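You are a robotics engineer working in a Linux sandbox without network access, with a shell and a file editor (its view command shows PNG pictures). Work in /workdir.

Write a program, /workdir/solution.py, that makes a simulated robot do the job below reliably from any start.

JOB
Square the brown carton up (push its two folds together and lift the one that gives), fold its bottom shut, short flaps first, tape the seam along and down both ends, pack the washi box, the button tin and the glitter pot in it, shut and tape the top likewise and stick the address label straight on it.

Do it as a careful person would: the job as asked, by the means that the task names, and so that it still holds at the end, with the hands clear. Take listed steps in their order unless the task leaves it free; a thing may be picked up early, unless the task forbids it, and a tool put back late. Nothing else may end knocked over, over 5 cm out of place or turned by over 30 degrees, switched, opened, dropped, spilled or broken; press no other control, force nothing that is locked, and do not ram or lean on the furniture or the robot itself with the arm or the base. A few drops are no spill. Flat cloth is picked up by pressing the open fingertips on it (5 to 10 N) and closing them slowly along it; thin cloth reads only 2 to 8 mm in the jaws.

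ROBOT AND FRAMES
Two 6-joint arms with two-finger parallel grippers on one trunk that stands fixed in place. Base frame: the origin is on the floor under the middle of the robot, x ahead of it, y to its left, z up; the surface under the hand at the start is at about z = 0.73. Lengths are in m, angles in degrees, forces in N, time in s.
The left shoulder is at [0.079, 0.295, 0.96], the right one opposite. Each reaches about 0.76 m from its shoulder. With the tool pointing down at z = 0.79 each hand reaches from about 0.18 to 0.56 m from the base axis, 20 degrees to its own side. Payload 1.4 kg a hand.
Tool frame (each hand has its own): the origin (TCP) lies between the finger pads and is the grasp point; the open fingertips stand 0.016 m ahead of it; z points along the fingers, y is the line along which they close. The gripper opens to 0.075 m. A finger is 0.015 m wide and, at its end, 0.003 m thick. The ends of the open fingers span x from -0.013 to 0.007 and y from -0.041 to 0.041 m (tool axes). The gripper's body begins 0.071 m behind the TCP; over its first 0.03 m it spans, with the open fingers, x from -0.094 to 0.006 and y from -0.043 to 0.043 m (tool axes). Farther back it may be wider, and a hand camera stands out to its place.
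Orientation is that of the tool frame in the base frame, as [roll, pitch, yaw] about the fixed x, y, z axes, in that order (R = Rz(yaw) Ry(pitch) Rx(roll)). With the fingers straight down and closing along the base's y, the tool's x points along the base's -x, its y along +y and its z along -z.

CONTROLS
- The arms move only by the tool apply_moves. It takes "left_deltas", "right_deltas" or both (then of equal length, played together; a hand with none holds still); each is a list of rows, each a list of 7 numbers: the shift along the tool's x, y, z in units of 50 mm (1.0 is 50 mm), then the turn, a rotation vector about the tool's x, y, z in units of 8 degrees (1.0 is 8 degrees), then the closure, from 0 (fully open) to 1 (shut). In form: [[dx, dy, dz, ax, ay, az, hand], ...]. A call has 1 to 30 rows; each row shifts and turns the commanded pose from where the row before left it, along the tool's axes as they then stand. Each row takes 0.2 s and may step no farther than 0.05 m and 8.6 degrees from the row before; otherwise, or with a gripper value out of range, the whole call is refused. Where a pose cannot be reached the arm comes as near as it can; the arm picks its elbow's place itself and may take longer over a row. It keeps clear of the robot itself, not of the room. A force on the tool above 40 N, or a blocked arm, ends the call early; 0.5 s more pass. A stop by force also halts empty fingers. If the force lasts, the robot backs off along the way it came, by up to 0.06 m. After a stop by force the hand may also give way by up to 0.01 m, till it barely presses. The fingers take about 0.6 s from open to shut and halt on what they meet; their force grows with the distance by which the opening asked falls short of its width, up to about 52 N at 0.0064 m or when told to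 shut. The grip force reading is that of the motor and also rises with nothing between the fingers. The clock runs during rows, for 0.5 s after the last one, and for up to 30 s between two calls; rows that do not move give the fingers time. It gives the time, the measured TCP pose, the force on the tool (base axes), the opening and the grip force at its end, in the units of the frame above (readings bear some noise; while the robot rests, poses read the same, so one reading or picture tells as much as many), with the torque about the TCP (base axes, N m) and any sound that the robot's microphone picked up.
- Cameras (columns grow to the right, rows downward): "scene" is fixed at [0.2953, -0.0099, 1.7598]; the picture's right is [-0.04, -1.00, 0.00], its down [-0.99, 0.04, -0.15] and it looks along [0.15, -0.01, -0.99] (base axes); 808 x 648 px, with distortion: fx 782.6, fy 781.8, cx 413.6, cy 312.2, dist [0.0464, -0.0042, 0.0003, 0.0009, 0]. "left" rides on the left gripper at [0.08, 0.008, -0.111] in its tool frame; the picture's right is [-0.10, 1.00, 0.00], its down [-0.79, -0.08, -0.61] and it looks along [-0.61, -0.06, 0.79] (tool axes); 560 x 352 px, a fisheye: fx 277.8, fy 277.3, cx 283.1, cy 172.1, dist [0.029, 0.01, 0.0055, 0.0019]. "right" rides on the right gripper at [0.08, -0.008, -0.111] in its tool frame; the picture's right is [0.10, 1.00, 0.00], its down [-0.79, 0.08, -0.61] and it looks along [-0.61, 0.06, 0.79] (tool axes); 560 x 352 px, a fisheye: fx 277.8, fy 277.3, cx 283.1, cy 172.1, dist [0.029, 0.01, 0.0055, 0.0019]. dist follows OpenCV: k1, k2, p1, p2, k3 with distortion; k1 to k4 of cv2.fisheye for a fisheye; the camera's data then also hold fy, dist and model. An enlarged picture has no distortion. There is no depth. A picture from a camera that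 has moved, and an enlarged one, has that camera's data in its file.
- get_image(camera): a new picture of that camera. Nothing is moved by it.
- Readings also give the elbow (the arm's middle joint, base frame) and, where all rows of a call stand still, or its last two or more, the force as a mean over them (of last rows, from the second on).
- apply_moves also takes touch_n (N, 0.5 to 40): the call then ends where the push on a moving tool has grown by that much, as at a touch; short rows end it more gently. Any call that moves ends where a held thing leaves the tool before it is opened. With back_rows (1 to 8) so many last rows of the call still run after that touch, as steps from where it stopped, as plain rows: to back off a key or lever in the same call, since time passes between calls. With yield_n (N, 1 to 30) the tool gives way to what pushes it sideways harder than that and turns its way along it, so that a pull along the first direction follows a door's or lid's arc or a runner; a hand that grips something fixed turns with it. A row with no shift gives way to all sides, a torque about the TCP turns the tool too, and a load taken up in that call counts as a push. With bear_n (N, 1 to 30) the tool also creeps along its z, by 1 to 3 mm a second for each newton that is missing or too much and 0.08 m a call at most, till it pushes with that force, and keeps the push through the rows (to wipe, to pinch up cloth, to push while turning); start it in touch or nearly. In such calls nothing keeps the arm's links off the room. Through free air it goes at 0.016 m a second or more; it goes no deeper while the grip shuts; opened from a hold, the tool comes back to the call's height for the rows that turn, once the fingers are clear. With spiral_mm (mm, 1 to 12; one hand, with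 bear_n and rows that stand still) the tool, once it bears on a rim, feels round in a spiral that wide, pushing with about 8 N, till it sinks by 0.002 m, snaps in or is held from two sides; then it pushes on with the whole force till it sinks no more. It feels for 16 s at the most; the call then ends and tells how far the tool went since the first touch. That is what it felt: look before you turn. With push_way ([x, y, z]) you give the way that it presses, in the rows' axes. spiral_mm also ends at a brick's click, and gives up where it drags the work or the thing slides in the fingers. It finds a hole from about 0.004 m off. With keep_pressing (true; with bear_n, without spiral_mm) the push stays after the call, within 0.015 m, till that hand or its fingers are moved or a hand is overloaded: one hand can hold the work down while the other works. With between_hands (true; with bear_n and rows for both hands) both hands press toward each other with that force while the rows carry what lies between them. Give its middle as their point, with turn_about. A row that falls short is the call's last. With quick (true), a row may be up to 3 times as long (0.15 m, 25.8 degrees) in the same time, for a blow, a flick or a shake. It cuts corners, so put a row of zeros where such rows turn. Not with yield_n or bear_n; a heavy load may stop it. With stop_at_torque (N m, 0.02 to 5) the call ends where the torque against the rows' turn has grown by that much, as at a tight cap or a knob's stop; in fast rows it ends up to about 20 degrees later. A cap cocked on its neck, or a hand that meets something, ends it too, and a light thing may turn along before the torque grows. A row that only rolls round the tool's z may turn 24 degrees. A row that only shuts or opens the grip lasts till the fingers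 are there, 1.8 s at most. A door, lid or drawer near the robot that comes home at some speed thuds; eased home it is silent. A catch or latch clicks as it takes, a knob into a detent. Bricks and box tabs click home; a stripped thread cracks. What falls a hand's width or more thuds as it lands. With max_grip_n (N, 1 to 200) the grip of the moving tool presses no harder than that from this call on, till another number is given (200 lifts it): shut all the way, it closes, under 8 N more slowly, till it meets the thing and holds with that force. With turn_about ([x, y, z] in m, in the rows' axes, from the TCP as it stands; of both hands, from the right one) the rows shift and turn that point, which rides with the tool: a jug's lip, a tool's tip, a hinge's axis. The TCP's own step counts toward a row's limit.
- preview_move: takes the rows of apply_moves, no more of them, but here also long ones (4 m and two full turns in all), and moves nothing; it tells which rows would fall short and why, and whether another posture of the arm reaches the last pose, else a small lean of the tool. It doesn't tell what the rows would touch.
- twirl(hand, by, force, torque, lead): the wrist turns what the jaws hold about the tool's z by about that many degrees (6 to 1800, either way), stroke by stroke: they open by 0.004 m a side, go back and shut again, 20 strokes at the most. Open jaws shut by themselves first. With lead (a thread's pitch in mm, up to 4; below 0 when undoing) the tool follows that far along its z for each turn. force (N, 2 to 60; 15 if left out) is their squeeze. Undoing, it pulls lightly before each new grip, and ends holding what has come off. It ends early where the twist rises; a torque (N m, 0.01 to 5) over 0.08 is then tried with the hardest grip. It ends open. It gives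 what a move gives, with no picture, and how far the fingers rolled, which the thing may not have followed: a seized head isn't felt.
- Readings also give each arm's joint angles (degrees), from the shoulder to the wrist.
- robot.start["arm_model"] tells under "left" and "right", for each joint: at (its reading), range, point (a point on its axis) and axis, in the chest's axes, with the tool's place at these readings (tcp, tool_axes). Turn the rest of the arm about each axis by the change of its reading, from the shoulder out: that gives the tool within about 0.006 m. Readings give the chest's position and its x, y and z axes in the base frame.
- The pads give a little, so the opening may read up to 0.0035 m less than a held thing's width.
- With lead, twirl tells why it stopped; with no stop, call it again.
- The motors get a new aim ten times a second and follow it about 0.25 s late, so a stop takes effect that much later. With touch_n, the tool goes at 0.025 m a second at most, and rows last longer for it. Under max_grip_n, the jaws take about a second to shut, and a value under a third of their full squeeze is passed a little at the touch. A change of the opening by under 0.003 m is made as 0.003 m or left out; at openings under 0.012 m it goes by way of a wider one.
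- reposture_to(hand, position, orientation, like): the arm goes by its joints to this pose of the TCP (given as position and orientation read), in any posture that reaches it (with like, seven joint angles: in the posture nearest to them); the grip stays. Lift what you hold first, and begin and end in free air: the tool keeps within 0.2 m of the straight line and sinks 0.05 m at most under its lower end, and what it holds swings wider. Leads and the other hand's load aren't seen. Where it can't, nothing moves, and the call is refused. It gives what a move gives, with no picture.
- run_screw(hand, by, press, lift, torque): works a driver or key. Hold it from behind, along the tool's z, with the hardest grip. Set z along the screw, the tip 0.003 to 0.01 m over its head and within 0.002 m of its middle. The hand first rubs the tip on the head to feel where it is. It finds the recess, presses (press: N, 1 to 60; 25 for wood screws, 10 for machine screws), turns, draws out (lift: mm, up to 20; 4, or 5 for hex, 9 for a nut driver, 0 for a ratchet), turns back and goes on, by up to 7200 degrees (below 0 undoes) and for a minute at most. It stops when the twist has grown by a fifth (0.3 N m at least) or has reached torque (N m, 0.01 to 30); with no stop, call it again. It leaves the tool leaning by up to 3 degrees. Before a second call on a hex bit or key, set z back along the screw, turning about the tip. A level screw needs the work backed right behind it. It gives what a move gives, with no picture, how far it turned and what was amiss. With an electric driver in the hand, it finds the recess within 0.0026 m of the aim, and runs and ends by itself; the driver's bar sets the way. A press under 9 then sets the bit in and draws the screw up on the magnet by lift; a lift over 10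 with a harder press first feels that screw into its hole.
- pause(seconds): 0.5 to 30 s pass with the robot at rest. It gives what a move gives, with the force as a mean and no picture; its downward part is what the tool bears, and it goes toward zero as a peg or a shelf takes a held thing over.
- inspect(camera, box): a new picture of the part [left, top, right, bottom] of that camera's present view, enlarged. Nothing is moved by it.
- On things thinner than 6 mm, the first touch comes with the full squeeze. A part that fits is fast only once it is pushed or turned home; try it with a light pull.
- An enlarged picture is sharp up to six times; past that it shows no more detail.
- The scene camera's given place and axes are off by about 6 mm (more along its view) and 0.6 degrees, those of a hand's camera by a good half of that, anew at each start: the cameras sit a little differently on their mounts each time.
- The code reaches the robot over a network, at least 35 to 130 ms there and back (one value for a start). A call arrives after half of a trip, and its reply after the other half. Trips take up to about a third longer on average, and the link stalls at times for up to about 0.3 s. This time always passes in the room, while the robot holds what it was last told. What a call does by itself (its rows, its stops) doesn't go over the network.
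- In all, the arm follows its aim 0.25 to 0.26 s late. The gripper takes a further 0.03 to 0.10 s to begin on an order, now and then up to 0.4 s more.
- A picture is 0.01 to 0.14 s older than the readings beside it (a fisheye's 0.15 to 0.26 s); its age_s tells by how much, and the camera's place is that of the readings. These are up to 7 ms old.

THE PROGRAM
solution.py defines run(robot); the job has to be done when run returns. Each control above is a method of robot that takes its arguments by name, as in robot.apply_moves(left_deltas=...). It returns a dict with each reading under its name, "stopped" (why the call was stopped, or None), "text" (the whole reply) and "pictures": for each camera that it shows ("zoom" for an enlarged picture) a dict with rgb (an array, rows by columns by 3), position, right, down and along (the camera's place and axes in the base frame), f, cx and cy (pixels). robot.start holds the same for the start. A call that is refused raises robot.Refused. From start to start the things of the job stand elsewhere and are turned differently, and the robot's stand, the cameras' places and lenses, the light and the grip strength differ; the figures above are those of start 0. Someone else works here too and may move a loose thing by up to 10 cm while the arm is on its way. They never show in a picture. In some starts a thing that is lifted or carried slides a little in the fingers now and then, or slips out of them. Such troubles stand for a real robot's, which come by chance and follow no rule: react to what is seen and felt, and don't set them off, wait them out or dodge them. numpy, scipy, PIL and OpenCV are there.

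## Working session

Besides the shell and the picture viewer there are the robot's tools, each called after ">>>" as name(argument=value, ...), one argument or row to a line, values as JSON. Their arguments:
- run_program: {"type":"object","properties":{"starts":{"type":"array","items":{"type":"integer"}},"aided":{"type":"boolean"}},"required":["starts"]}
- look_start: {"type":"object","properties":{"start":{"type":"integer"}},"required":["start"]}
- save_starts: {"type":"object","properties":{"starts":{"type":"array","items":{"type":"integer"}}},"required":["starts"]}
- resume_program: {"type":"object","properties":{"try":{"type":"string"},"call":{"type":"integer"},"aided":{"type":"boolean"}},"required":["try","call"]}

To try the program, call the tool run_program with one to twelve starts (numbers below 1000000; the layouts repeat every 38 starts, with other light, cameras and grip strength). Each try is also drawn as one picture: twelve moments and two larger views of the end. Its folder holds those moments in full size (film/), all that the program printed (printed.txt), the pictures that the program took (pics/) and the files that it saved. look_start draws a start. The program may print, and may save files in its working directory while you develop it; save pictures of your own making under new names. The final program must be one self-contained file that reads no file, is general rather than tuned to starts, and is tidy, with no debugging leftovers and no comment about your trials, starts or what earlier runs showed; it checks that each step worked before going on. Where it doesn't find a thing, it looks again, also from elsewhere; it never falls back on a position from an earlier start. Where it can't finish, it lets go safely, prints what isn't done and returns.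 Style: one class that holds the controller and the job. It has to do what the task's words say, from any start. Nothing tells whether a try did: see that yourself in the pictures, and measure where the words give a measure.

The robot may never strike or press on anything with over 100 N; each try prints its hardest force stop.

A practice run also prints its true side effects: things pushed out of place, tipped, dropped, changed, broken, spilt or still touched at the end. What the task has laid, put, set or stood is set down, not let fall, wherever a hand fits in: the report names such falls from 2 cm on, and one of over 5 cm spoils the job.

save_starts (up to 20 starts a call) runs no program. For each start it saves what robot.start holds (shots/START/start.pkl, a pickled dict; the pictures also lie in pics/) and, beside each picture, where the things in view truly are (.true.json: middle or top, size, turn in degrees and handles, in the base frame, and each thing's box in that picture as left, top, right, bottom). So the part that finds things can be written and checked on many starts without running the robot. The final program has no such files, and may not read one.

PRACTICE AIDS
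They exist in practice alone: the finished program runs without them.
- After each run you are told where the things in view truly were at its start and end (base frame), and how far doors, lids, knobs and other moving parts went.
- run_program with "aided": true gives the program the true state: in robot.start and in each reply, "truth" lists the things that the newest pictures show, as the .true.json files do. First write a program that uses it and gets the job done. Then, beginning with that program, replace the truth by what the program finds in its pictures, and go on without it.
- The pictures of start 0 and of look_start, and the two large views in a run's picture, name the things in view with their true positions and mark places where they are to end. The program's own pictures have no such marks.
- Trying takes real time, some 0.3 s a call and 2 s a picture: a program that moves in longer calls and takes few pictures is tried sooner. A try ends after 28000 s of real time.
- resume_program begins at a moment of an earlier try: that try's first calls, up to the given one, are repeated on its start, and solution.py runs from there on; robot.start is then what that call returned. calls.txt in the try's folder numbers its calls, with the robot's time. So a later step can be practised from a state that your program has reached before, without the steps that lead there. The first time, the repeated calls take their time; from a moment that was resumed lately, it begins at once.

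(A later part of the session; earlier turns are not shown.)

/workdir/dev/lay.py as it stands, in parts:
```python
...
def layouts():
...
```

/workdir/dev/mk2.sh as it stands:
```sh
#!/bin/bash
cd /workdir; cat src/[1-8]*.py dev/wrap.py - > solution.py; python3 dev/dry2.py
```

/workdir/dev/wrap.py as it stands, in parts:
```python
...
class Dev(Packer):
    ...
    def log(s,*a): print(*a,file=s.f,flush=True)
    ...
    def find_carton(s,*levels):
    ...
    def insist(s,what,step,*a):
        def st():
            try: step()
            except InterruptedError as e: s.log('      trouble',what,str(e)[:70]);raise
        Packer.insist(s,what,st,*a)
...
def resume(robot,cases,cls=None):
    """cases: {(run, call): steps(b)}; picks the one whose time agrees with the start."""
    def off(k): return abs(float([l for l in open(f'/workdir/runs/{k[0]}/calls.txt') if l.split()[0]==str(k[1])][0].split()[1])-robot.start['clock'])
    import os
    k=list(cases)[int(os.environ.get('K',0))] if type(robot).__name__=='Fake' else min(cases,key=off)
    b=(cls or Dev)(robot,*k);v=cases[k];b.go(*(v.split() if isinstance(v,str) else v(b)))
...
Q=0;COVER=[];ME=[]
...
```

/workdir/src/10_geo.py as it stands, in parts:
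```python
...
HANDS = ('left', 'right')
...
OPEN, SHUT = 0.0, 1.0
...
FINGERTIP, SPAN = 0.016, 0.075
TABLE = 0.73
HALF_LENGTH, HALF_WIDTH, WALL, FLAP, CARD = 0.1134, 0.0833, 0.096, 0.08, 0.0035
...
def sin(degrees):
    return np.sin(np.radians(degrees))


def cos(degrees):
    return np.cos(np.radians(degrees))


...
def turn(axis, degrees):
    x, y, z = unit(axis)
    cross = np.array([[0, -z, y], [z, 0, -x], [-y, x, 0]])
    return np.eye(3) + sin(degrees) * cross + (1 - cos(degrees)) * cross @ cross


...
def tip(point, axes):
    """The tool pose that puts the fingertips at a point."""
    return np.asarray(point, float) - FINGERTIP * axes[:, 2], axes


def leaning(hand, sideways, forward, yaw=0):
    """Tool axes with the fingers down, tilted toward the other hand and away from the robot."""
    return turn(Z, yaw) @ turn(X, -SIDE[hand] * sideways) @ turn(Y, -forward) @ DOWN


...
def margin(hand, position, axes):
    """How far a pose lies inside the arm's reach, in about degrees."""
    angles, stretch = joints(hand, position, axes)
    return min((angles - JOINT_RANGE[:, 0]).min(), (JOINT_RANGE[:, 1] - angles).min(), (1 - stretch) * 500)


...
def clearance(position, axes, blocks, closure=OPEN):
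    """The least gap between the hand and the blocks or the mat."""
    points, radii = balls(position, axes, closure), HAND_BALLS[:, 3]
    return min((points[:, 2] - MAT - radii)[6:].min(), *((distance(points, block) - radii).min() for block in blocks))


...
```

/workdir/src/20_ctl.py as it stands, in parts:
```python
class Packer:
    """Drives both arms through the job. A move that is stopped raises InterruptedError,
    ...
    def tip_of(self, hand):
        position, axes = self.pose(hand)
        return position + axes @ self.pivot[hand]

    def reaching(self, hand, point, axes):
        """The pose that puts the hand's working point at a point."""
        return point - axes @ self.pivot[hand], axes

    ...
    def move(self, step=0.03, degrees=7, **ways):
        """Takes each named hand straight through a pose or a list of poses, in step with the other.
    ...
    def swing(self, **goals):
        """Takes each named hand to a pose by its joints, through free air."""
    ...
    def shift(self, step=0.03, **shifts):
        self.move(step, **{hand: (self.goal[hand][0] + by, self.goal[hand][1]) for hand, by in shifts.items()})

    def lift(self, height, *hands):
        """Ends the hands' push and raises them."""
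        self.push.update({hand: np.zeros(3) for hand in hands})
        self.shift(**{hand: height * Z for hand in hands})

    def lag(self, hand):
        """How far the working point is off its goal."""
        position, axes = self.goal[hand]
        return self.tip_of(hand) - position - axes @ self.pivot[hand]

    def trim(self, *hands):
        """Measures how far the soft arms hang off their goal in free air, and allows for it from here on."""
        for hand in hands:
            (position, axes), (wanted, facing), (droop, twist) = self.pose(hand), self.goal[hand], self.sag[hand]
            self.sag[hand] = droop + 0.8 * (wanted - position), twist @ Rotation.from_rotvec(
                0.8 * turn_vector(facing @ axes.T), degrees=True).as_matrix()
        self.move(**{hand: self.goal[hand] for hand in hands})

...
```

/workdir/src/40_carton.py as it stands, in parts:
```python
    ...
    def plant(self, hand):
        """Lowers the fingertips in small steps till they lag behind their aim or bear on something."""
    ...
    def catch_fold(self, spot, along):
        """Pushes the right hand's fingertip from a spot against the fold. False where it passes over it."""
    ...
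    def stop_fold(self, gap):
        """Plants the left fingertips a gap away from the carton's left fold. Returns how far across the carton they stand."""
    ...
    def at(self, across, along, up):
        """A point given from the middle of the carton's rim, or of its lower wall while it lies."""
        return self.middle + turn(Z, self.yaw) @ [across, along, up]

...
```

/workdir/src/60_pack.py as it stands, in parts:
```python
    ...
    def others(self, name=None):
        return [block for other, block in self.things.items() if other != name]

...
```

```bash
cd /workdir && for r in 65 73; do grep -A6 "turn_over" runs/097_start$r/log.txt | tail -7 | cut -c1-100; done; dev/lg2 097_start71 143 172 110 | grep -v "park:\|inspect"
```

```text
294 589 turn_over:th r [ 468 -504  935] e [ 4 -1 -5] [0 0 0] F [ 3 -3 -1] o 0 m 6 
295 593 park:sw l [ 282  285 1040] e [ 3 -4  0] [-1 -1  0] F [ 1 -1  2] o 0 m 25 
295 593 park:sw r [  13 -593 1040] e [5 2 0] [1 0 2] F [ 0 -2  3] o 0 m 32 
296 inspect scene [325, 121, 808, 531]
      carton T [ 428 -342] -1 90 [-2  0  0  0] err [-2 -2] 0.1
297 inspect scene [0, 101, 564, 581]
      label [535  67] 113 0.54 err [-3 -2  0] -1.4
313 628 turn_over:th r [ 477 -506  934] e [ 5 -3 -6] [-1  0  0] F [ 1 -1 -2] o 0 m 4 
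314 632 park:sw l [ 283  286 1043] e [ 4 -3  3] [-1  0  0] F [ 2 -1  2] o 0 m 25 
314 632 park:sw r [  13 -591 1038] e [ 5  4 -2] [1 0 1] F [-1 -2  2] o 0 m 32 
315 inspect scene [214, 143, 808, 648]
      carton T [ 435 -348] 2 90 [0 0 0 6] err [-2 -5] 0.3
316 inspect scene [0, 0, 582, 495]
      label [465 194] 94 0.56 err [-5  0  0] -0.2
143 207 square_up:mo l [461 -22 859] e [0 -13 5] [-3 0 0] F [3 -2 4] o 0 m 69 
143 207 square_up:mo r [471 -130 848] e [0 -12 1] [-2 0 0] F [1 -5 8] o 0 m 38 
wall 135 B [0,0,0,0] T [0,0,0,0] [0.437,-0.147,0.813] -85.0 0
144 pause 15
145 225 square_up:mo l [472 -123 906] e [2 -6 5] [-2 -1 -1] F [-5 5 4] o 0 m 63 
145 225 square_up:mo r [488 -228 894] e [8 -2 0] [-1 -1 -1] F [-5 1 1] o 0 m 18 
wall 98 B [0,0,0,0] T [0,0,0,0] [0.439,-0.148,0.813] -85.0 0
146 227 square_up:mo l [476 -129 958] e [5 -7 6] [-1 -1 -1] F [-6 6 -2] o 0 m 51 
146 227 square_up:mo r [488 -238 946] e [6 -1 1] [-1 -1 0] F [-7 1 -2] o 0 m 4 
wall 93 B [0,0,0,0] T [0,0,0,0] [0.439,-0.148,0.813] -85.0 0
carton L [480 -148] 5 94 [0 0 0 0] err [-1 -4] -0.2
150 238 stand_up:sw r [331 -145 994] e [-3 3 -2] [1 1 0] F [1 1 2] o 75 m 32 
151 239 stand_up:mo r [331 -148 898] e [-3 0 -3] [-1 1 0] F [-1 1 3] o 75 m 17 
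152 240 stand_up:tr r [335 -146 901] e [1 3 0] [1 0 0] F [-2 0 2] o 75 m 16 
153 242 stand_up:mo r [399 -143 897] e [0 -1 1] [1 -1 -1] F [-2 -2 1] o 75 m 23 
154 247 stand_up:gr r [406 -140 911] e [7 3 15] [1 -4 -1] F [0 0 2] o 3 m 23 
wall 90 B [0,0,0,-22] T [0,0,0,0] [0.446,-0.142,0.814] -88.0 0
155 254 stand_up:mo r [520 -146 962] e [-22 4 18] [1 0 -1] F [-8 -4 -2] o 3 m 8 
wall 87 B [0,0,0,4] T [0,0,0,0] [0.445,-0.137,0.909] -92.0 84
156 255 stand_up:mo r [541 -146 947] e [-1 4 4] [2 -1 -1] F [-8 -3 -2] o 3 m 8 
wall 87 B [0,0,0,10] T [0,0,0,0] [0.464,-0.138,0.903] -92.0 89
157 257 stand_up:gr r [541 -145 948] e [-1 5 4] [2 -1 -1] F [-2 0 0] o 37 m 8 
wall 87 B [0,0,0,1] T [0,0,0,0] [0.459,-0.137,0.901] -92.0 90
158 258 stand_up:sh r [534 -143 1008] e [6 7 0] [2 -1 0] F [3 1 0] o 37 m 6 
carton B [456 -140] -2 88 [0 0 82 0] err [-1 -1] 1.1
161 270 spread_lo:sw l [409 -27 1027] e [4 0 0] [0 -1 0] F [-6 4 -4] o 0 m 17 
161 270 spread_lo:sw r [494 -220 1027] e [1 1 0] [-1 -1 0] F [-2 0 0] o 0 m 29 
162 273 spread_lo:th l [404 -108 968] e [-3 0 1] [0 1 0] F [2 -2 1] o 0 m 20 
162 273 spread_lo:th r [501 -107 968] e [-6 4 1] [0 1 1] F [-1 0 1] o 0 m 49 
wall 87 B [0,0,0,1] T [0,0,1,0] [0.459,-0.137,0.901] -92.0 90
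163 277 spread_lo:th l [410 -108 1015] e [3 0 -2] [0 -1 0] F [5 -3 2] o 0 m 5 
163 277 spread_lo:th r [507 -107 1018] e [0 5 1] [1 -1 1] F [-6 -2 -3] o 0 m 38 
wall 81 B [-1,0,-1,-1] T [0,0,1,0] [0.465,-0.084,0.901] -35.0 90
carton B [471 -91] 55 82 [-2 0 0 -2] err [7 1] 3.2
166 289 slide:sw l [345 -4 986] e [-5 1 -3] [1 1 -1] F [-1 3 -1] o 0 m 29 
166 289 slide:sw r [590 -176 988] e [-2 1 -1] [-1 0 0] F [-7 2 -1] o 0 m 51 
167 291 slide:mo l [350 -5 874] e [-6 4 -5] [2 1 0] F [0 0 1] o 0 m 29 
167 291 slide:mo r [583 -169 878] e [-4 3 -1] [0 1 0] F [0 0 2] o 0 m 51 
168 292 slide:tr l [358 -11 881] e [2 -3 2] [0 -1 0] F [-1 1 2] o 0 m 29 
168 292 slide:tr r [589 -171 880] e [2 1 1] [0 -1 0] F [1 0 2] o 0 m 51 
169 293 slide:mo l [383 -25 873] e [-4 5 -6] [1 1 0] F [-7 6 1] o 0 m 30 
169 293 slide:mo r [570 -157 882] e [15 -7 3] [-1 -3 -2] F [10 -4 -1] o 0 m 53 
wall 67 B [-1,5,-1,-1] T [0,0,1,0] [0.451,-0.068,0.903] -36.0 90
170 297 slide:th l [458 -16 881] e [7 -3 2] [-1 -1 1] F [5 -2 -1] o 0 m 63 
170 297 slide:th r [494 -288 879] e [5 -1 0] [0 -1 -1] F [-4 2 0] o 0 m 37 
wall 66 B [-1,1,-1,-1] T [0,0,1,0] [0.481,-0.118,0.901] -65.0 90
171 298 slide:mo l [461 -13 992] e [11 -5 3] [-2 -2 1] F [0 0 -3] o 0 m 49 
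171 298 slide:mo r [499 -291 991] e [9 1 2] [-1 -2 0] F [-5 3 -2] o 0 m 12 
```

>>> resume_program(
  try="097_start41",
  call=77,
  aided=true,
)

```text
start 41: the program ran to its end; ended at 277 s after 131 calls; force stops 0; side effects: none; picture: runs/100_start41/film.png
truly, at the start (base frame, m): brown carton middle [0.478, -0.199, 0.732], turned -78.0 degrees; washi box middle [0.681, 0.235, 0.75], turned 132.0 degrees; brown carton inside top [0.437, -0.208, 0.813], turned -78.0 degrees; button tin middle [0.653, 0.143, 0.752], turned 145.0 degrees; glitter pot middle [0.589, 0.207, 0.761], turned 135.0 degrees; address label middle [0.539, 0.092, 0.811], turned 135.0 degrees; label feeder middle [0.521, 0.073, 0.773], turned 135.0 degrees; brown carton left bottom flap middle [0.388, -0.188, 0.738], turned to 0.0 degrees (shut 90.0, open 0.0); brown carton front bottom flap middle [0.391, -0.218, 0.732], turned to 0.0 degrees (shut 90.0, open 0.0); brown carton left wall middle [0.471, -0.17, 0.738], turned to 2.0 degrees (shut 90.0, open 0.0); card mat middle [0.59, 0.143, 0.733], turned 135.0 degrees; brown carton left top flap middle [0.554, -0.152, 0.738], turned to 0.0 degrees (shut 90.0, open 0.0); brown carton back bottom flap middle [0.425, -0.374, 0.741], turned to 0.0 degrees (shut 90.0, open 0.0); brown carton front top flap middle [0.565, -0.18, 0.732], turned to 0.0 degrees (shut 90.0, open 0.0); brown carton back wall middle [0.512, -0.355, 0.741], turned to 178.0 degrees (shut 90.0, open 0.0); brown carton back top flap middle [0.599, -0.336, 0.741], turned to 0.0 degrees (shut 90.0, open 0.0)
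truly, at the end (base frame, m): brown carton middle [0.503, -0.252, 0.732], turned -74.0 degrees; washi box middle [0.681, 0.235, 0.75], turned 132.0 degrees; brown carton inside top [0.463, -0.264, 0.813], turned -74.0 degrees; button tin middle [0.653, 0.143, 0.752], turned 145.0 degrees; glitter pot middle [0.589, 0.207, 0.761], turned 135.0 degrees; address label middle [0.539, 0.092, 0.811], turned 135.0 degrees; label feeder middle [0.521, 0.073, 0.773], turned 135.0 degrees
truly, parts that move: brown carton left bottom flap turns from 90 (shut) to 0 (open) degrees: 0 at the start, 0 to 0.1 on the way, 0.1 at the end; brown carton front bottom flap turns from 90 (shut) to 0 (open) degrees: 0 at the start, 0 to 0.1 on the way, 0.1 at the end; brown carton left wall turns from 90 (shut) to 0 (open) degrees: 2 at the start, 2 to 2 on the way, 2 at the end; brown carton left top flap turns from 90 (shut) to 0 (open) degrees: 0 at the start, 0 to 0.1 on the way, 0.1 at the end; brown carton back bottom flap turns from 90 (shut) to 0 (open) degrees: 0 at the start, 0 to 0.5 on the way, 0.3 at the end; brown carton front top flap turns from 90 (shut) to 0 (open) degrees: 0 at the start, 0 to 0 on the way, 0 at the end; brown carton back wall turns from 90 (shut) to 0 (open) degrees: 178 at the start, 178 to 178 on the way, 178 at the end; brown carton back top flap turns from 90 (shut) to 0 (open) degrees: 0 at the start, 0 to 0.2 on the way, 0.2 at the end
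STOP the carton did not open
```

```bash
cd /workdir && dev/lg2 100_start41 78 125 100 | grep -v ":tr r" | head -70;  dev/lg2 097_start41 78 96 100| grep -v ":tr r"
```

```text
78 117 open_tube:sw r [501 -484 891] e [0 1 1] [0 -1 -1] F [1 -1 1] o 0 m 6 
wall 2 B [0,0,0,0] T [0,0,0,0] [0.436,-0.208,0.813] -80.0 0
79 119 open_tube:mo r [501 -485 761] e [0 1 3] [-1 0 -1] F [-7 4 2] o 0 m 9 
81 120 open_tube:sh r [499 -485 745] e [-2 1 1] [0 1 0] F [-1 0 2] o 0 m 9 
82 121 plant:sh r [500 -486 741] e [-1 0 0] [0 0 0] F [-1 2 3] o 0 m 9 
83 122 plant:sh r [500 -485 738] e [-2 0 0] [0 0 0] F [-1 0 1] o 0 m 10 
84 123 plant:sh r [500 -486 736] e [-1 -1 1] [0 0 0] F [0 1 1] o 0 m 10 
85 124 plant:sh r [499 -486 733] e [-2 0 1] [0 0 0] F [1 0 2] o 0 m 10 
86 124 plant:sh r [499 -484 731] e [-2 1 2] [1 1 0] F [-6 4 3] o 0 m 10 
87 125 plant:sh r [499 -483 730] e [-2 2 4] [1 1 0] F [-2 2 5] o 0 m 10 
88 126 plant:sh r [499 -483 729] e [-3 2 6] [1 1 0] F [-7 4 8] o 0 m 10 
89 127 catch_fol:mo r [502 -494 743] e [-1 1 2] [1 0 0] F [-1 0 2] o 40 m 15 
wall 2 B [0,0,0,0] T [0,0,0,0] [0.435,-0.19,0.813] -80.0 0
90 128 catch_fol:sh r [500 -488 736] e [-2 2 -5] [1 1 1] F [8 -4 -2] o 40 m 18 
92 130 catch_fol:sh r [501 -485 739] e [-1 0 -1] [0 0 1] F [8 -4 -2] o 40 m 22 
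94 133 catch_fol:sh r [499 -447 741] e [7 -14 0] [-3 -1 1] F [6 -6 -2] o 40 m 33 
wall 2 B [0,0,0,0] T [0,0,0,0] [0.436,-0.189,0.814] -80.0 0
95 135 raise_fol:mo l [439 -100 746] e [3 -22 15] [-5 -1 -2] F [-2 2 3] o 0 m 56 
95 135 raise_fol:mo r [495 -412 746] e [-4 35 5] [7 1 -1] F [-7 3 1] o 40 m 26 
wall 2 B [0,0,0,0] T [0,0,0,0] [0.44,-0.211,0.815] -77.0 1
96 136 raise_fol:mo l [437 -108 751] e [1 -29 20] [-7 -1 -3] F [1 -1 -2] o 0 m 56 
96 136 raise_fol:mo r [492 -399 747] e [-7 48 6] [10 2 -2] F [-7 2 2] o 40 m 25 
wall 2 B [0,0,0,0] T [0,0,0,0] [0.44,-0.22,0.817] -76.0 2
97 137 raise_fol:mo l [436 -117 757] e [-1 -38 27] [-9 -1 -4] F [0 2 0] o 0 m 55 
97 137 raise_fol:mo r [489 -386 751] e [-11 60 7] [13 3 -3] F [-5 1 -1] o 40 m 23 
wall 2 B [0,0,0,0] T [0,0,0,0] [0.44,-0.219,0.813] -76.0 0
98 138 raise_fol:mo l [436 -118 758] e [-1 -39 27] [-10 -1 -4] F [-2 2 -1] o 0 m 55 
98 138 raise_fol:mo r [487 -384 762] e [-12 61 4] [13 3 -3] F [4 -2 -2] o 40 m 21 
99 139 raise_fol:mo l [438 -113 756] e [2 -34 25] [-9 -1 -3] F [0 -1 1] o 0 m 56 
99 139 raise_fol:mo r [492 -395 777] e [-7 47 3] [11 2 -3] F [-1 1 -3] o 40 m 21 
100 141 raise_fol:mo l [440 -103 748] e [3 -24 18] [-7 -1 -1] F [-1 0 1] o 0 m 57 
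100 141 raise_fol:mo r [493 -405 796] e [-4 30 1] [7 1 -2] F [0 0 -2] o 40 m 20 
101 142 raise_fol:mo l [440 -97 745] e [4 -18 14] [-5 -1 -1] F [0 0 2] o 0 m 57 
101 142 raise_fol:mo r [495 -403 818] e [0 20 -2] [4 0 -1] F [0 0 -2] o 40 m 18 
102 144 raise_fol:mo l [440 -93 741] e [4 -14 11] [-4 -1 -1] F [0 0 0] o 0 m 57 
102 144 raise_fol:mo r [493 -390 849] e [2 11 0] [3 0 0] F [7 -3 -1] o 40 m 16 
103 147 raise_fol:th l [441 -91 740] e [4 -12 10] [-4 -1 0] F [-3 1 5] o 0 m 58 
103 147 raise_fol:th r [500 -444 763] e [0 2 5] [0 0 -1] F [-1 1 1] o 40 m 27 
104 148 catch_fol:mo r [505 -495 745] e [2 0 6] [0 0 -1] F [0 0 2] o 40 m 16 
105 149 catch_fol:sh r [501 -490 739] e [-1 0 0] [0 0 -1] F [8 -3 -2] o 40 m 19 
107 150 catch_fol:sh r [502 -486 739] e [0 -1 0] [0 0 0] F [7 -4 -2] o 40 m 22 
109 154 catch_fol:sh r [503 -460 738] e [8 -17 0] [-4 -2 1] F [7 -7 -1] o 40 m 31 
wall 2 B [0,0,0,0] T [0,0,0,0] [0.442,-0.202,0.813] -78.0 0
110 155 raise_fol:mo l [440 -98 739] e [-1 -7 9] [-2 0 -1] F [-13 20 19] o 0 m 56 
110 155 raise_fol:mo r [515 -456 740] e [13 3 1] [0 -3 0] F [-6 -4 1] o 41 m 23 
wall 2 B [0,0,0,0] T [0,0,0,0] [0.447,-0.202,0.815] -77.0 1
111 156 raise_fol:mo l [441 -99 741] e [0 -8 9] [-2 0 -1] F [-7 16 11] o 0 m 55 
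111 156 raise_fol:mo r [515 -455 739] e [12 4 0] [0 -3 0] F [5 -13 -1] o 41 m 22 
wall 2 B [0,0,0,0] T [0,0,0,0] [0.448,-0.203,0.814] -77.0 0
112 157 raise_fol:mo l [440 -100 741] e [0 -9 10] [-2 0 -1] F [-6 19 12] o 0 m 55 
112 157 raise_fol:mo r [516 -454 740] e [14 6 -2] [0 -3 0] F [2 -14 -2] o 41 m 21 
wall 2 B [0,0,0,0] T [0,0,0,0] [0.449,-0.203,0.814] -77.0 0
113 158 raise_fol:mo l [440 -100 742] e [0 -9 10] [-2 0 -1] F [-6 18 12] o 0 m 55 
113 158 raise_fol:mo r [520 -453 751] e [17 6 -4] [0 -4 1] F [3 -15 -3] o 41 m 19 
wall 2 B [0,0,0,0] T [0,0,0,0] [0.449,-0.201,0.817] -76.0 2
114 160 raise_fol:mo l [441 -98 741] e [0 -8 9] [-2 0 -1] F [-4 11 11] o 0 m 56 
114 160 raise_fol:mo r [518 -453 771] e [17 2 -1] [0 -4 1] F [7 -15 -1] o 41 m 18 
wall 2 B [0,0,0,0] T [0,0,0,0] [0.448,-0.197,0.823] -76.0 5
115 161 raise_fol:mo l [441 -97 740] e [0 -7 8] [-2 0 -1] F [-5 11 14] o 0 m 56 
115 161 raise_fol:mo r [519 -452 790] e [19 -3 -3] [-1 -4 1] F [2 -9 -1] o 41 m 18 
wall 2 B [0,0,0,0] T [0,0,0,0] [0.447,-0.192,0.828] -76.0 8
116 162 raise_fol:mo l [442 -97 740] e [1 -7 7] [-2 0 -1] F [-10 14 14] o 0 m 57 
116 162 raise_fol:mo r [517 -447 816] e [19 -11 -2] [-3 -4 2] F [5 -9 1] o 41 m 16 
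wall 2 B [0,0,0,0] T [0,0,0,0] [0.445,-0.185,0.835] -76.0 12
117 164 raise_fol:mo l [442 -96 739] e [2 -6 7] [-2 0 0] F [-7 8 13] o 0 m 57 
117 164 raise_fol:mo r [518 -438 848] e [23 -24 1] [-6 -5 2] F [8 -11 2] o 41 m 14 
wall 2 B [0,0,0,0] T [0,0,0,0] [0.444,-0.176,0.842] -76.0 17
118 167 raise_fol:th l [443 -95 739] e [2 -5 7] [-2 -1 0] F [-6 7 13] o 0 m 58 
118 167 raise_fol:th r [505 -463 759] e [3 -5 4] [-2 0 0] F [-8 3 1] o 40 m 25 
wall 2 B [0,0,0,0] T [0,0,0,0] [0.445,-0.206,0.813] -79.0 0
78 117 open_tube:sw r [502 -485 891] e [1 0 1] [-1 -1 -1] F [-8 4 -2] o 0 m 6 
79 118 open_tube:mo r [498 -484 761] e [-3 1 3] [-1 1 0] F [-7 5 2] o 0 m 9 
81 120 open_tube:sh r [502 -486 745] e [0 0 1] [0 0 0] F [0 1 3] o 0 m 8 
82 121 plant:sh r [502 -487 741] e [1 -1 0] [0 0 0] F [-1 0 2] o 0 m 9 
83 122 plant:sh r [502 -486 738] e [0 -1 0] [0 0 0] F [-3 1 2] o 0 m 9 
84 123 plant:sh r [502 -487 735] e [0 -1 0] [0 0 0] F [-6 3 1] o 0 m 9 
85 124 plant:sh r [502 -486 734] e [0 -1 2] [0 0 0] F [0 0 3] o 0 m 9 
86 124 plant:sh r [501 -484 732] e [0 1 3] [1 0 0] F [-7 4 4] o 0 m 9 
87 125 plant:sh r [501 -484 730] e [-1 2 4] [1 0 0] F [0 2 6] o 0 m 9 
88 126 plant:sh r [501 -483 729] e [0 2 6] [1 0 0] F [-7 4 8] o 0 m 10 
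89 127 catch_fol:mo r [510 -495 742] e [7 0 1] [1 -1 0] F [-6 2 1] o 0 m 3 
90 128 catch_fol:sh r [501 -487 737] e [-1 3 -4] [2 0 0] F [7 -4 -1] o 0 m 6 
92 130 catch_fol:sh r [502 -486 740] e [0 0 -1] [0 0 1] F [9 -4 -2] o 0 m 10 
94 134 catch_fol:sh r [499 -449 740] e [7 -16 -1] [-4 -2 1] F [7 -8 -1] o 0 m 30 
wall 2 B [0,0,0,0] T [0,0,0,0] [0.439,-0.188,0.813] -81.0 0
95 139 raise_fol:mo l [440 -93 742] e [5 -15 12] [-4 -1 -1] F [0 -1 2] o 0 m 57 
95 139 raise_fol:mo r [493 -391 849] e [2 11 0] [3 0 0] F [2 -1 -3] o 0 m 14 
wall 2 B [0,0,0,0] T [0,0,0,0] [0.447,-0.218,0.814] -75.0 0
96 142 square_up:mo r [470 -284 889] e [0 -7 -6] [-2 0 1] F [6 -2 0] o 0 m 10 
```

```bash
cd /workdir && grep -m1 -B3 "stop_fold:sw" runs/097_start41/log.txt | cut -c1-100; cat > tmp/x.py <<'E'
class Exp(Dev):
    def trial(s,stance,cases):
        s.find_carton();along=turn(Z,s.yaw)@Y
        pose=lambda up:tip(s.at(0,HALF_LENGTH+.012,up),leaning('left',stance[0],stance[1],s.yaw)@turn(Z,stance[2]))
        s.closure.update(left=SHUT,right=SHUT);s.pivot['right']=FINGERTIP*Z
        s.swing(left=pose(.16));s.move(left=pose(.028));s.trim('left');s.shift(left=-.01*Z);zl=s.plant('left');L=s.goal['left']
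        spot,axes=s.at(0,-.287,0),leaning('right',20,0,s.yaw)
        s.swing(right=tip(spot+.16*Z,axes));s.move(right=tip(spot+.028*Z,axes));s.trim('right');s.shift(right=-.014*Z);z=s.plant('right');s.lift(.03,'right')
        for w,lean,h in cases:
            s.closure['right'],s.pivot['right']=1-w/SPAN,FINGERTIP*Z-w/2*Y
            s.goal['right']=s.goal['right'][0],leaning('right',lean,0,s.yaw);spot[2]=z+h/1000
            if not s.catch_fold(spot,along): print(stance,w,lean,h,'over');continue
            start={hand:s.tip_of(hand)-s.lag(hand)*Z for hand in HANDS};o=''
            def station(angle,force):
                raised=start['right']+0.16*((1-cos(angle))*along+(sin(angle)-sin(2))*Z)
                return {'left':(*tip(start['left'],s.goal['left'][1]),-0.7*force*along),'right':(*s.reaching('right',raised,s.goal['right'][1]),force*along)}
            for st in ((2,10),(2,16),(3,20),(8,20),(8,25),(8,30),(8,35),(8,40)):
                start['left'][2]+=np.clip((s.now['left_contact_force'][2]-12)/5000,0,0.002)
                s.move(.008,3,**station(*st));F=[np.linalg.norm(s.now[k+'_contact_force']) for k in HANDS];a=s.truth['brown carton left wall']['now']
                if st[0]==8: o+=f' {F[0]:.0f}/{F[1]:.0f}:{a:.1f}'
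                if (s.lag('left')-s.lag('right'))@along<-.045: o+=' slip';break
                if a>4 or max(F)>31: break
            print(stance,w,lean,h,o,file=s.out,flush=True)
            s.move(.008,3,**station(2,0));s.move(left=L)
        s.lift(.1,*HANDS)
def run(robot):
    def f(b):
        b.out=open('out.txt','w');C=[(0,20,5),(.04,20,5),(.07,10,5),(0,20,8),(.04,20,8),(.07,10,8)]
        return [lambda st=st:b.trial(st,C) for st in ((32,8,0),(20,8,0),(42,0,0))]
    resume(robot,{('097_start41',67):f},Exp)
E
dev/mk2.sh < tmp/x.py | tail -3
```

```text
 66 101 park:sw r [   8 -597 1040] e [ 0 -2  0] [-1  0  1] F [-1 -2  0] o 0 m 32 
 67 inspect scene [237, 184, 706, 582]
      carton L [ 477 -198] 10 2 [0 0 0 0] err [-1  2] -0.2
 68 105 stop_fold:sw l [421 -70 884] e [-9  3 -6] [ 2  1 -2] F [-4  3  0] o 0 m 58 
CRASH TypeError("cannot pickle 'TextIOWrapper' instances") (1832, 'save')
dry ok 0 calls 0 s
```

```bash
cd /workdir && sed -i 's/s\.out/s._out/; s/b\.out/b._out/; s/,.over.);continue/,"over",file=s._out);continue/' tmp/x.py && dev/mk2.sh < tmp/x.py | tail -2
```

```text
eased call 227 right 6 [-20.  86.  14.  85.  81. -30.] 1.03
dry ok 237 calls 288 s
```

>>> resume_program(
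  try="097_start41",
  call=67,
  aided=true,
)

```text
start 41: the program ran to its end; ended at 260 s after 125 calls; force stops 1, the hardest at 48 N; side effects: none; picture: runs/101_start41/film.png
truly, at the start (base frame, m): brown carton middle [0.478, -0.199, 0.732], turned -78.0 degrees; washi box middle [0.681, 0.235, 0.75], turned 132.0 degrees; brown carton inside top [0.437, -0.208, 0.813], turned -78.0 degrees; button tin middle [0.653, 0.143, 0.752], turned 145.0 degrees; glitter pot middle [0.589, 0.207, 0.761], turned 135.0 degrees; address label middle [0.539, 0.092, 0.811], turned 135.0 degrees; label feeder middle [0.521, 0.073, 0.773], turned 135.0 degrees; brown carton left bottom flap middle [0.388, -0.188, 0.738], turned to 0.0 degrees (shut 90.0, open 0.0); brown carton front bottom flap middle [0.391, -0.218, 0.732], turned to 0.0 degrees (shut 90.0, open 0.0); brown carton left wall middle [0.471, -0.17, 0.738], turned to 2.0 degrees (shut 90.0, open 0.0); card mat middle [0.59, 0.143, 0.733], turned 135.0 degrees; brown carton left top flap middle [0.554, -0.152, 0.738], turned to 0.0 degrees (shut 90.0, open 0.0); brown carton back bottom flap middle [0.425, -0.374, 0.741], turned to 0.0 degrees (shut 90.0, open 0.0); brown carton front top flap middle [0.565, -0.18, 0.732], turned to 0.0 degrees (shut 90.0, open 0.0); brown carton back wall middle [0.512, -0.355, 0.741], turned to 178.0 degrees (shut 90.0, open 0.0); brown carton back top flap middle [0.599, -0.336, 0.741], turned to 0.0 degrees (shut 90.0, open 0.0)
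truly, at the end (base frame, m): brown carton middle [0.461, -0.123, 0.732], turned -92.0 degrees; washi box middle [0.679, 0.258, 0.75], turned 137.0 degrees; brown carton inside top [0.419, -0.121, 0.813], turned -92.0 degrees; button tin middle [0.659, 0.164, 0.752], turned 150.0 degrees; glitter pot middle [0.59, 0.222, 0.761], turned 140.0 degrees; address label middle [0.556, 0.1, 0.811], turned 145.0 degrees; label feeder middle [0.541, 0.079, 0.773], turned 145.0 degrees
truly, parts that move: brown carton left bottom flap turns from 90 (shut) to 0 (open) degrees: 0 at the start, 0 to 0 on the way, 0 at the end; brown carton front bottom flap turns from 90 (shut) to 0 (open) degrees: 0 at the start, 0 to 0.4 on the way, 0.3 at the end; brown carton left wall turns from 90 (shut) to 0 (open) degrees: 2 at the start, 2 to 2 on the way, 2 at the end; brown carton left top flap turns from 90 (shut) to 0 (open) degrees: 0 at the start, 0 to 0.4 on the way, 0.3 at the end; brown carton back bottom flap turns from 90 (shut) to 0 (open) degrees: 0 at the start, 0 to 0.5 on the way, 0.4 at the end; brown carton front top flap turns from 90 (shut) to 0 (open) degrees: 0 at the start, 0 to 0.1 on the way, 0 at the end; brown carton back wall turns from 90 (shut) to 0 (open) degrees: 178 at the start, 178 to 178 on the way, 178 at the end; brown carton back top flap turns from 90 (shut) to 0 (open) degrees: 0 at the start, 0 to 0.2 on the way, 0.2 at the end
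STOP stopped in row 1 (left hand): the force on the tool passed its limit at 48 N (the readings are from
```

```bash
cd /workdir && cat runs/101_start41/out.txt; dev/lg2 101_start41 68 192 100 | grep "trial:mo l\|plant:sh l\|wall" | sed 's/B .* T \[[^]]*\]//' | awk 'NR<30 || NR>100' | head -64
```

```text
(32, 8, 0) 0 20 5 over
(32, 8, 0) 0.04 20 5 over
(32, 8, 0) 0.07 10 5 over
(32, 8, 0) 0 20 8 over
(32, 8, 0) 0.04 20 8 over
(32, 8, 0) 0.07 10 8 over
(20, 8, 0) 0 20 5  slip
(20, 8, 0) 0.04 20 5 over
(20, 8, 0) 0.07 10 5 over
(20, 8, 0) 0 20 8 over
(20, 8, 0) 0.04 20 8 over
(20, 8, 0) 0.07 10 8 over
wall 2  [0.436,-0.208,0.813] -80.0 0
70 107 trial:mo l [453 -72 760] e [-3 2 2] [1 0 0] F [0 0 2] o 0 m 64 
73 109 plant:sh l [458 -76 754] e [2 -2 9] [0 -1 0] F [-14 9 21] o 0 m 62 
wall 2  [0.431,-0.181,0.813] -79.0 0
wall 2  [0.429,-0.168,0.813] -78.0 0
wall 2  [0.418,-0.156,0.815] -84.0 1
wall 2  [0.418,-0.155,0.813] -84.0 0
wall 2  [0.418,-0.155,0.814] -84.0 0
wall 2  [0.418,-0.155,0.813] -84.0 0
126 177 trial:mo l [441 -22 761] e [-5 2 3] [1 1 0] F [0 0 2] o 0 m 59 
129 180 plant:sh l [448 -26 754] e [1 -2 9] [0 0 0] F [-11 6 20] o 0 m 62 
wall 2  [0.418,-0.155,0.814] -84.0 0
wall 2  [0.419,-0.155,0.813] -84.0 0
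wall 2  [0.419,-0.155,0.813] -85.0 0
wall 2  [0.42,-0.155,0.813] -85.0 0
wall 2  [0.421,-0.155,0.814] -85.0 0
148 202 trial:mo l [461 -52 756] e [2 -18 11] [-4 0 0] F [-9 7 8] o 0 m 61 
wall 2  [0.422,-0.154,0.815] -85.0 1
149 204 trial:mo l [464 -64 759] e [4 -31 14] [-7 -1 -1] F [2 0 0] o 0 m 61 
wall 2  [0.425,-0.135,0.815] -87.0 1
150 205 trial:mo l [465 -42 748] e [6 -9 3] [-2 -1 0] F [2 -4 6] o 0 m 59 
wall 2  [0.426,-0.136,0.813] -86.0 0
151 206 trial:mo l [457 -36 747] e [10 -12 2] [-3 -2 -1] F [6 -7 0] o 0 m 62 
wall 2  [0.426,-0.135,0.814] -86.0 0
wall 2  [0.426,-0.135,0.813] -86.0 0
wall 2  [0.427,-0.133,0.813] -87.0 0
wall 2  [0.419,-0.122,0.813] -91.0 0
wall 2  [0.418,-0.121,0.813] -92.0 0
wall 2  [0.418,-0.121,0.814] -92.0 0
```

```bash
cd /workdir && cat > tmp/t.py <<'E'
exec(open('/workdir/dev/lay.py').read())
class E(Exception):pass
for s,d in layouts():
    p=Packer.__new__(Packer);p.things=dict(d['things']);p.place=d['place'];p.yaw=0;p.middle=p.place;p.closure={}
    def sw(**k):
        import sys;f=sys._getframe(1).f_locals;st=f['stance'];print(s,np.round(p.place[:2],3),st,round(1000*clearance(*f['pose'](*st),p.others('carton'),SHUT)),end=' | ');raise E
    p.swing=sw
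    try:p.stop_fold(.018)
    except E:pass
E
python3 tmp/t.py; ls runs/100_start41/film | head -20
```

```text
0 [ 0.462 -0.15 ] (0, 32, 8, 0) 34 | 1 [ 0.435 -0.15 ] (0, 32, 8, 0) 34 | 2 [ 0.47  -0.153] (-0.025, 32, 20, 0) 21 | 3 [ 0.47  -0.202] (-0.025, 24, 32, -45) 16 | 4 [ 0.47 -0.21] (-0.025, 32, 32, 15) 12 | 5 [ 0.423 -0.177] (-0.025, 32, 20, 0) 21 | 6 [ 0.47  -0.177] (0, 32, 20, 0) 21 | 7 [ 0.458 -0.21 ] (-0.025, 32, 32, 0) 16 | 8 [ 0.47 -0.15] (0, 32, 8, 0) 34 | 9 [ 0.47  -0.172] (0, 32, 8, 0) 24 | 10 [ 0.446 -0.15 ] (0, 32, 8, 0) 34 | 11 [ 0.435 -0.15 ] (0, 32, 8, 0) 23 | 12 [ 0.435 -0.21 ] (-0.025, 32, 32, -15) 19 | 13 [ 0.435 -0.171] (0, 32, 20, 0) 24 | 14 [ 0.47 -0.15] (-0.025, 32, 32, 0) 23 | 15 [ 0.434 -0.15 ] (0, 32, 20, 0) 24 | 16 [ 0.435 -0.15 ] (0, 32, 8, 0) 34 | 17 [ 0.435 -0.15 ] (0, 32, 8, 0) 21 | 18 [ 0.446 -0.172] (0, 32, 32, 0) 30 | 19 [ 0.47 -0.21] (-0.025, 32, 32, 0) 22 | 20 [ 0.435 -0.19 ] (-0.025, 40, 20, 30) 5 | 21 [ 0.424 -0.21 ] (0, 32, -5, -15) 17 | 22 [ 0.47 -0.15] (0, 32, 8, 0) 34 | 23 [ 0.438 -0.21 ] (0, 32, 32, 0) 27 | 24 [ 0.435 -0.191] (0, 32, 8, 0) 34 | 25 [ 0.454 -0.15 ] (0, 32, 8, 0) 25 | 26 [ 0.45 -0.15] (0, 32, 8, 0) 34 | 27 [ 0.454 -0.21 ] (-0.025, 24, 32, -30) 5 | 28 [ 0.45 -0.15] (-0.025, 32, 32, 0) 12 | 29 [ 0.435 -0.179] (-0.025, 40, 20, 30) 5 | 30 [ 0.458 -0.15 ] (0, 32, 8, 0) 34 | 31 [ 0.466 -0.21 ] (0, 32, 32, 30) 8 | 32 [ 0.435 -0.172] (0, 32, 20, 0) 40 | 33 [ 0.47 -0.15] (0, 24, 8, -15) 15 | 34 [ 0.458 -0.15 ] (0, 24, 8, -15) 13 | 35 [ 0.435 -0.15 ] (0, 32, 8, 0) 34 | 36 [ 0.422 -0.15 ] (0, 32, 8, 0) 34 | 37 [ 0.405 -0.15 ] (0, 32, 8, 0) 34 | 00_112s.png
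01_125s.png
02_133s.png
03_149s.png
04_157s.png
05_175s.png
06_187s.png
07_208s.png
08_220s.png
09_245s.png
10_259s.png
11_277s.png
```

```bash
cd /workdir && cat > tmp/t.py <<'E'
exec(open('/workdir/dev/lay.py').read())
for s,d in layouts():
    B=list(d['things'].values());o=[]
    for yaws,fw in(((0,),8),((0,10,20),8),((0,10,20),16)):
      best=None
      for y in np.arange(-0.15,-0.36,-0.01):
        for x,yaw in product(np.arange(max(d['edge']+.07,.39),.475,.02),yaws):
            m=np.array([x,y,TABLE]);R=turn(Z,yaw)
            P=tip(m+R@[0,HALF_LENGTH+.018,0],leaning('left',32,fw,yaw));Q=tip(m+R@[0,-.297,0],leaning('right',20,0,yaw))
            if clearance(*P,B,SHUT)>.018 and margin('right',*Q)>4 and P[0][0]>d['edge']+.04: best=(round(x*100),round(y*100),yaw,round(Q[0][1]*100));break
        if best:break
      o.append(best)
    if o[0][1]<-15 if o[0] else 1: print(s,round(d['edge'],2),np.round(d['place'][:2],2),*o)
E
python3 tmp/t.py
```

```text
2 0.34 [ 0.47 -0.15] (41, -18, 0, -48) (41, -18, 0, -48) (41, -15, 0, -45)
3 0.36 [ 0.47 -0.2 ] None None None
4 0.36 [ 0.47 -0.21] None None (43, -24, 0, -54)
6 0.34 [ 0.47 -0.18] (41, -18, 0, -48) (41, -18, 0, -48) (41, -15, 0, -45)
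7 0.31 [ 0.46 -0.21] (39, -27, 0, -57) (39, -27, 0, -57) (39, -20, 10, -50)
12 0.24 [ 0.44 -0.21] None (39, -18, 10, -48) (39, -15, 10, -45)
13 0.26 [ 0.44 -0.17] (43, -18, 0, -48) (43, -18, 0, -48) (39, -15, 10, -45)
14 0.36 [ 0.47 -0.15] (43, -18, 0, -48) (43, -18, 0, -48) (43, -15, 0, -45)
15 0.24 [ 0.43 -0.15] (43, -17, 0, -47) (39, -15, 10, -45) (39, -15, 0, -45)
19 0.34 [ 0.47 -0.21] (41, -23, 0, -53) (41, -16, 10, -46) (41, -15, 10, -45)
20 0.25 [ 0.44 -0.19] (39, -25, 0, -55) (39, -25, 0, -55) (39, -25, 0, -55)
21 0.2 [ 0.42 -0.21] (43, -24, 0, -54) (43, -24, 0, -54) (43, -24, 0, -54)
23 0.29 [ 0.44 -0.21] (39, -19, 0, -49) (39, -15, 10, -45) (39, -15, 10, -45)
27 0.3 [ 0.45 -0.21] (39, -27, 0, -57) (39, -22, 10, -52) (39, -17, 10, -47)
28 0.3 [ 0.45 -0.15] (39, -16, 0, -46) (39, -16, 0, -46) (39, -15, 10, -45)
29 0.26 [ 0.44 -0.18] (39, -24, 0, -54) (39, -24, 0, -54) (39, -21, 10, -51)
31 0.32 [ 0.47 -0.21] (39, -28, 0, -58) (39, -19, 10, -49) (39, -15, 10, -45)
33 0.35 [ 0.47 -0.15] (46, -17, 0, -47) (46, -17, 0, -47) (42, -17, 0, -47)
34 0.31 [ 0.46 -0.15] (47, -17, 0, -47) (47, -17, 0, -47) (39, -17, 10, -47)
```

```bash
cd /workdir && grep -m1 -B2 "stop_fold:sw" runs/097_start73/log.txt | cut -c1-100; python3 - <<'E'
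import re,subprocess
s=open('/workdir/tmp/x.py').read()
n=int(subprocess.getoutput('grep -m1 stop_fold:sw /workdir/runs/097_start73/log.txt').split()[0])-1
s=s.replace("('097_start41',67)",f"('097_start73',{n})").replace("((32,8,0),(20,8,0),(42,0,0))","((32,8,0),(32,32,0),(32,32,-20),(24,32,-45),(40,20,30))")
s=s.replace("C=[(0,20,5),(.04,20,5),(.07,10,5),(0,20,8),(.04,20,8),(.07,10,8)]","C=[(.04,20,5),(0,20,5),(.04,20,8),(0,20,8),(.04,20,10.5)]")
s=s.replace("((2,10),(2,16),(3,20),(8,20),(8,25),(8,30),(8,35),(8,40))","((2,10),(8,10),(8,15),(8,20),(8,26),(8,32),(8,38))")
s=s.replace("            s.closure['right'],s.pivot['right']=1-w","            s.shift(right=-.02*along);s.lift(.02,'right');s.closure['right'],s.pivot['right']=1-w")
open('/workdir/tmp/x.py','w').write(s);print(n)
E
dev/mk2.sh < tmp/x.py | tail -1
```

```text
 67 inspect scene [133, 153, 713, 646]
      carton L [ 455 -145] 5 2 [0 0 0 0] err [-2 -3] 0.3
 68 104 stop_fold:sw l [440  -9 889] e [-2  5 -1] [ 1  0 -1] F [-4  3  0] o 0 m 52 
67
dry ok 406 calls 468 s
```

>>> resume_program(
  try="097_start73",
  call=67,
  aided=true,
)

```text
start 73: the program ran to its end; ended at 152 s after 44 calls; force stops 0; side effects: none; picture: runs/102_start73/film.png
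truly, at the start (base frame, m): brown carton middle [0.433, -0.107, 0.732], turned -63.0 degrees; washi box middle [0.671, 0.209, 0.75], turned 91.0 degrees; brown carton inside top [0.396, -0.126, 0.813], turned -63.0 degrees; button tin middle [0.59, 0.157, 0.752], turned 104.0 degrees; glitter pot middle [0.583, 0.247, 0.761], turned 94.0 degrees; address label middle [0.47, 0.194, 0.811], turned 94.0 degrees; label feeder middle [0.444, 0.192, 0.773], turned 94.0 degrees; brown carton left bottom flap middle [0.344, -0.118, 0.738], turned to 0.0 degrees (shut 90.0, open 0.0); brown carton front bottom flap middle [0.354, -0.147, 0.732], turned to 0.0 degrees (shut 90.0, open 0.0); brown carton left wall middle [0.42, -0.08, 0.738], turned to 2.0 degrees (shut 90.0, open 0.0); card mat middle [0.541, 0.199, 0.733], turned 94.0 degrees; brown carton left top flap middle [0.496, -0.042, 0.738], turned to 0.0 degrees (shut 90.0, open 0.0); brown carton back bottom flap middle [0.426, -0.29, 0.741], turned to 0.0 degrees (shut 90.0, open 0.0); brown carton front top flap middle [0.513, -0.067, 0.732], turned to 0.0 degrees (shut 90.0, open 0.0); brown carton back wall middle [0.505, -0.25, 0.741], turned to 178.0 degrees (shut 90.0, open 0.0); brown carton back top flap middle [0.585, -0.21, 0.741], turned to 0.0 degrees (shut 90.0, open 0.0)
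truly, at the end (base frame, m): brown carton middle [0.463, -0.114, 0.732], turned -83.0 degrees; washi box middle [0.671, 0.209, 0.75], turned 91.0 degrees; brown carton inside top [0.422, -0.119, 0.813], turned -83.0 degrees; button tin middle [0.59, 0.157, 0.752], turned 104.0 degrees; glitter pot middle [0.583, 0.247, 0.761], turned 94.0 degrees; address label middle [0.47, 0.194, 0.811], turned 94.0 degrees; label feeder middle [0.444, 0.192, 0.773], turned 94.0 degrees; card mat middle [0.541, 0.199, 0.733], turned 94.0 degrees
truly, parts that move: brown carton left bottom flap turns from 90 (shut) to 0 (open) degrees: 0 at the start, -0.9 to 0 on the way, -0.3 at the end; brown carton front bottom flap turns from 90 (shut) to 0 (open) degrees: 0 at the start, 0 to 0.6 on the way, 0.3 at the end; brown carton left wall turns from 90 (shut) to 0 (open) degrees: 2 at the start, 2 to 2.1 on the way, 2 at the end; brown carton left top flap turns from 90 (shut) to 0 (open) degrees: 0 at the start, 0 to 0.3 on the way, 0.3 at the end; brown carton back bottom flap turns from 90 (shut) to 0 (open) degrees: 0 at the start, -0.5 to 0 on the way, -0.4 at the end; brown carton front top flap turns from 90 (shut) to 0 (open) degrees: 0 at the start, -0.1 to 0 on the way, 0 at the end; brown carton back wall turns from 90 (shut) to 0 (open) degrees: 178 at the start, 177.9 to 178 on the way, 178 at the end; brown carton back top flap turns from 90 (shut) to 0 (open) degrees: 0 at the start, 0 to 0.4 on the way, 0.4 at the end
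STOP stopped in row 3 (right hand): the arm was blocked; the commanded pose is now the measured one
```

```bash
cd /workdir && cat runs/102_start73/out.txt; grep -B1 "trial:sw r" runs/102_start73/log.txt | grep plant | cut -c1-90
```

```text
 78 112 plant:sh l [443 -23 737] e [ 0 -2  7] [-1  0  0] F [-6  8 13] o 0 m 66 
```

```bash
cd /workdir && dev/lg2 102_start73 84 106 110 | sed 's/B .* T \[[^]]*\]//'
```

```text
84 121 plant:sh r [481 -431 737] e [0 0 -1] [0 0 0] F [-2 1 2] o 0 m 14 
85 121 plant:sh r [482 -431 735] e [1 0 0] [0 0 0] F [0 1 2] o 0 m 14 
86 122 plant:sh r [481 -431 732] e [0 0 0] [0 0 0] F [0 0 1] o 0 m 14 
87 123 plant:sh r [482 -431 730] e [1 0 1] [0 0 0] F [-6 2 5] o 0 m 14 
88 124 plant:sh r [482 -431 729] e [1 0 3] [0 0 0] F [-2 0 8] o 0 m 14 
89 125 plant:sh r [482 -430 729] e [1 1 6] [1 0 0] F [-5 1 11] o 0 m 14 
90 125 trial:li r [486 -431 746] e [5 0 -7] [0 0 0] F [1 0 -1] o 0 m 12 
91 126 trial:sh r [493 -452 749] e [10 -1 -4] [0 -2 -1] F [-4 1 1] o 0 m 4 
92 127 trial:li r [482 -447 768] e [-1 4 -5] [0 -1 0] F [5 -3 0] o 0 m 9 
93 128 catch_fol:mo r [481 -441 734] e [-1 0 0] [0 0 1] F [-1 0 1] o 40 m 16 
94 129 catch_fol:sh r [483 -440 731] e [2 -3 -3] [0 0 1] F [6 -6 4] o 40 m 17 
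95 130 catch_fol:tr r [483 -439 732] e [2 -3 -2] [0 0 1] F [8 -7 1] o 40 m 17 
96 131 catch_fol:sh r [483 -437 732] e [2 -6 -2] [-1 -1 1] F [6 -8 2] o 40 m 18 
97 131 catch_fol:tr r [482 -428 733] e [1 3 -1] [0 0 0] F [4 -1 0] o 40 m 18 
98 134 catch_fol:sh r [475 -394 731] e [-2 -10 -3] [-3 0 0] F [6 -10 1] o 41 m 26 
wall 2  [0.415,-0.133,0.814] -85.0 0
99 135 trial:mo l [442 -26 738] e [-1 -2 8] [-2 1 -1] F [2 12 11] o 0 m 64 
99 135 trial:mo r [480 -391 733] e [5 2 -1] [-1 -1 0] F [-5 -8 1] o 41 m 23 
wall 2  [0.417,-0.133,0.814] -84.0 0
100 136 trial:mo l [442 -26 738] e [-1 -2 8] [-2 1 -1] F [0 15 13] o 0 m 64 
100 136 trial:mo r [480 -390 744] e [5 2 -7] [-1 -1 0] F [6 -12 -2] o 41 m 21 
wall 2  [0.417,-0.131,0.817] -84.0 2
101 138 trial:mo l [442 -26 738] e [-1 -3 8] [-1 1 -1] F [-4 16 9] o 0 m 62 
101 138 trial:mo r [481 -388 746] e [6 4 -5] [0 -1 0] F [7 -16 -1] o 41 m 20 
wall 2  [0.417,-0.13,0.817] -84.0 2
102 139 trial:mo l [441 -27 738] e [-1 -4 8] [-1 1 -1] F [2 17 10] o 0 m 61 
102 139 trial:mo r [484 -386 747] e [9 6 -4] [0 -2 0] F [6 -18 0] o 42 m 19 
wall 2  [0.418,-0.13,0.818] -83.0 2
103 140 trial:mo l [441 -28 739] e [-2 -5 9] [-2 1 -1] F [3 21 11] o 0 m 59 
103 140 trial:mo r [484 -384 746] e [9 8 -5] [0 -2 0] F [-1 -21 0] o 42 m 18 
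104 141 trial:mo l [440 -28 739] e [-3 -5 9] [-1 1 -1] F [2 24 10] o 0 m 57 
104 141 trial:mo r [488 -380 748] e [14 12 -3] [1 -3 0] F [-2 -23 1] o 42 m 17 
wall 2  [0.419,-0.129,0.818] -82.0 2
105 142 trial:mo l [441 -24 739] e [-1 -1 8] [-1 1 0] F [0 6 4] o 0 m 55 stopped in row 3 (right hand): the ar
105 142 trial:mo r [492 -389 745] e [17 3 -5] [0 -4 0] F [-4 -4 -1] o 40 m 16 stopped in row 3 (right hand): t
wall 2  [0.419,-0.13,0.818] -82.0 2
recover
106 143 recover:li l [439 -24 794] e [-3 0 -5] [0 0 0] F [0 1 -3] o 0 m 66 
106 143 recover:li r [495 -391 800] e [3 -3 -5] [-1 0 0] F [1 -2 -2] o 40 m 18 
wall 2  [0.419,-0.13,0.871] -81.0 2
```

```bash
cd /workdir && python3 - <<'E'
s=open('/workdir/tmp/x.py').read()
s=s.replace(",(8,32),(8,38))",",(8,31))").replace("C=[(.04,20,5),(0,20,5),(.04,20,8),(0,20,8),(.04,20,10.5)]","C=[(0,20,7),(.04,20,9),(0,20,9),(.04,20,11),(0,20,11),(.04,20,13)]")
s=s.replace("for hand in HANDS};o=''","for hand in HANDS};o=f\"h{(s.tip_of('right')[2]-z)*1000:.1f}\"")
s=s.replace("return [lambda st=st:b.trial(st,C)","return [lambda st=st:b.insist('x',lambda:b.trial(st,C),lambda:1)")
open('/workdir/tmp/x.py','w').write(s)
E
dev/mk2.sh < tmp/x.py | tail -1
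```

```text
dry ok 459 calls 529 s
```

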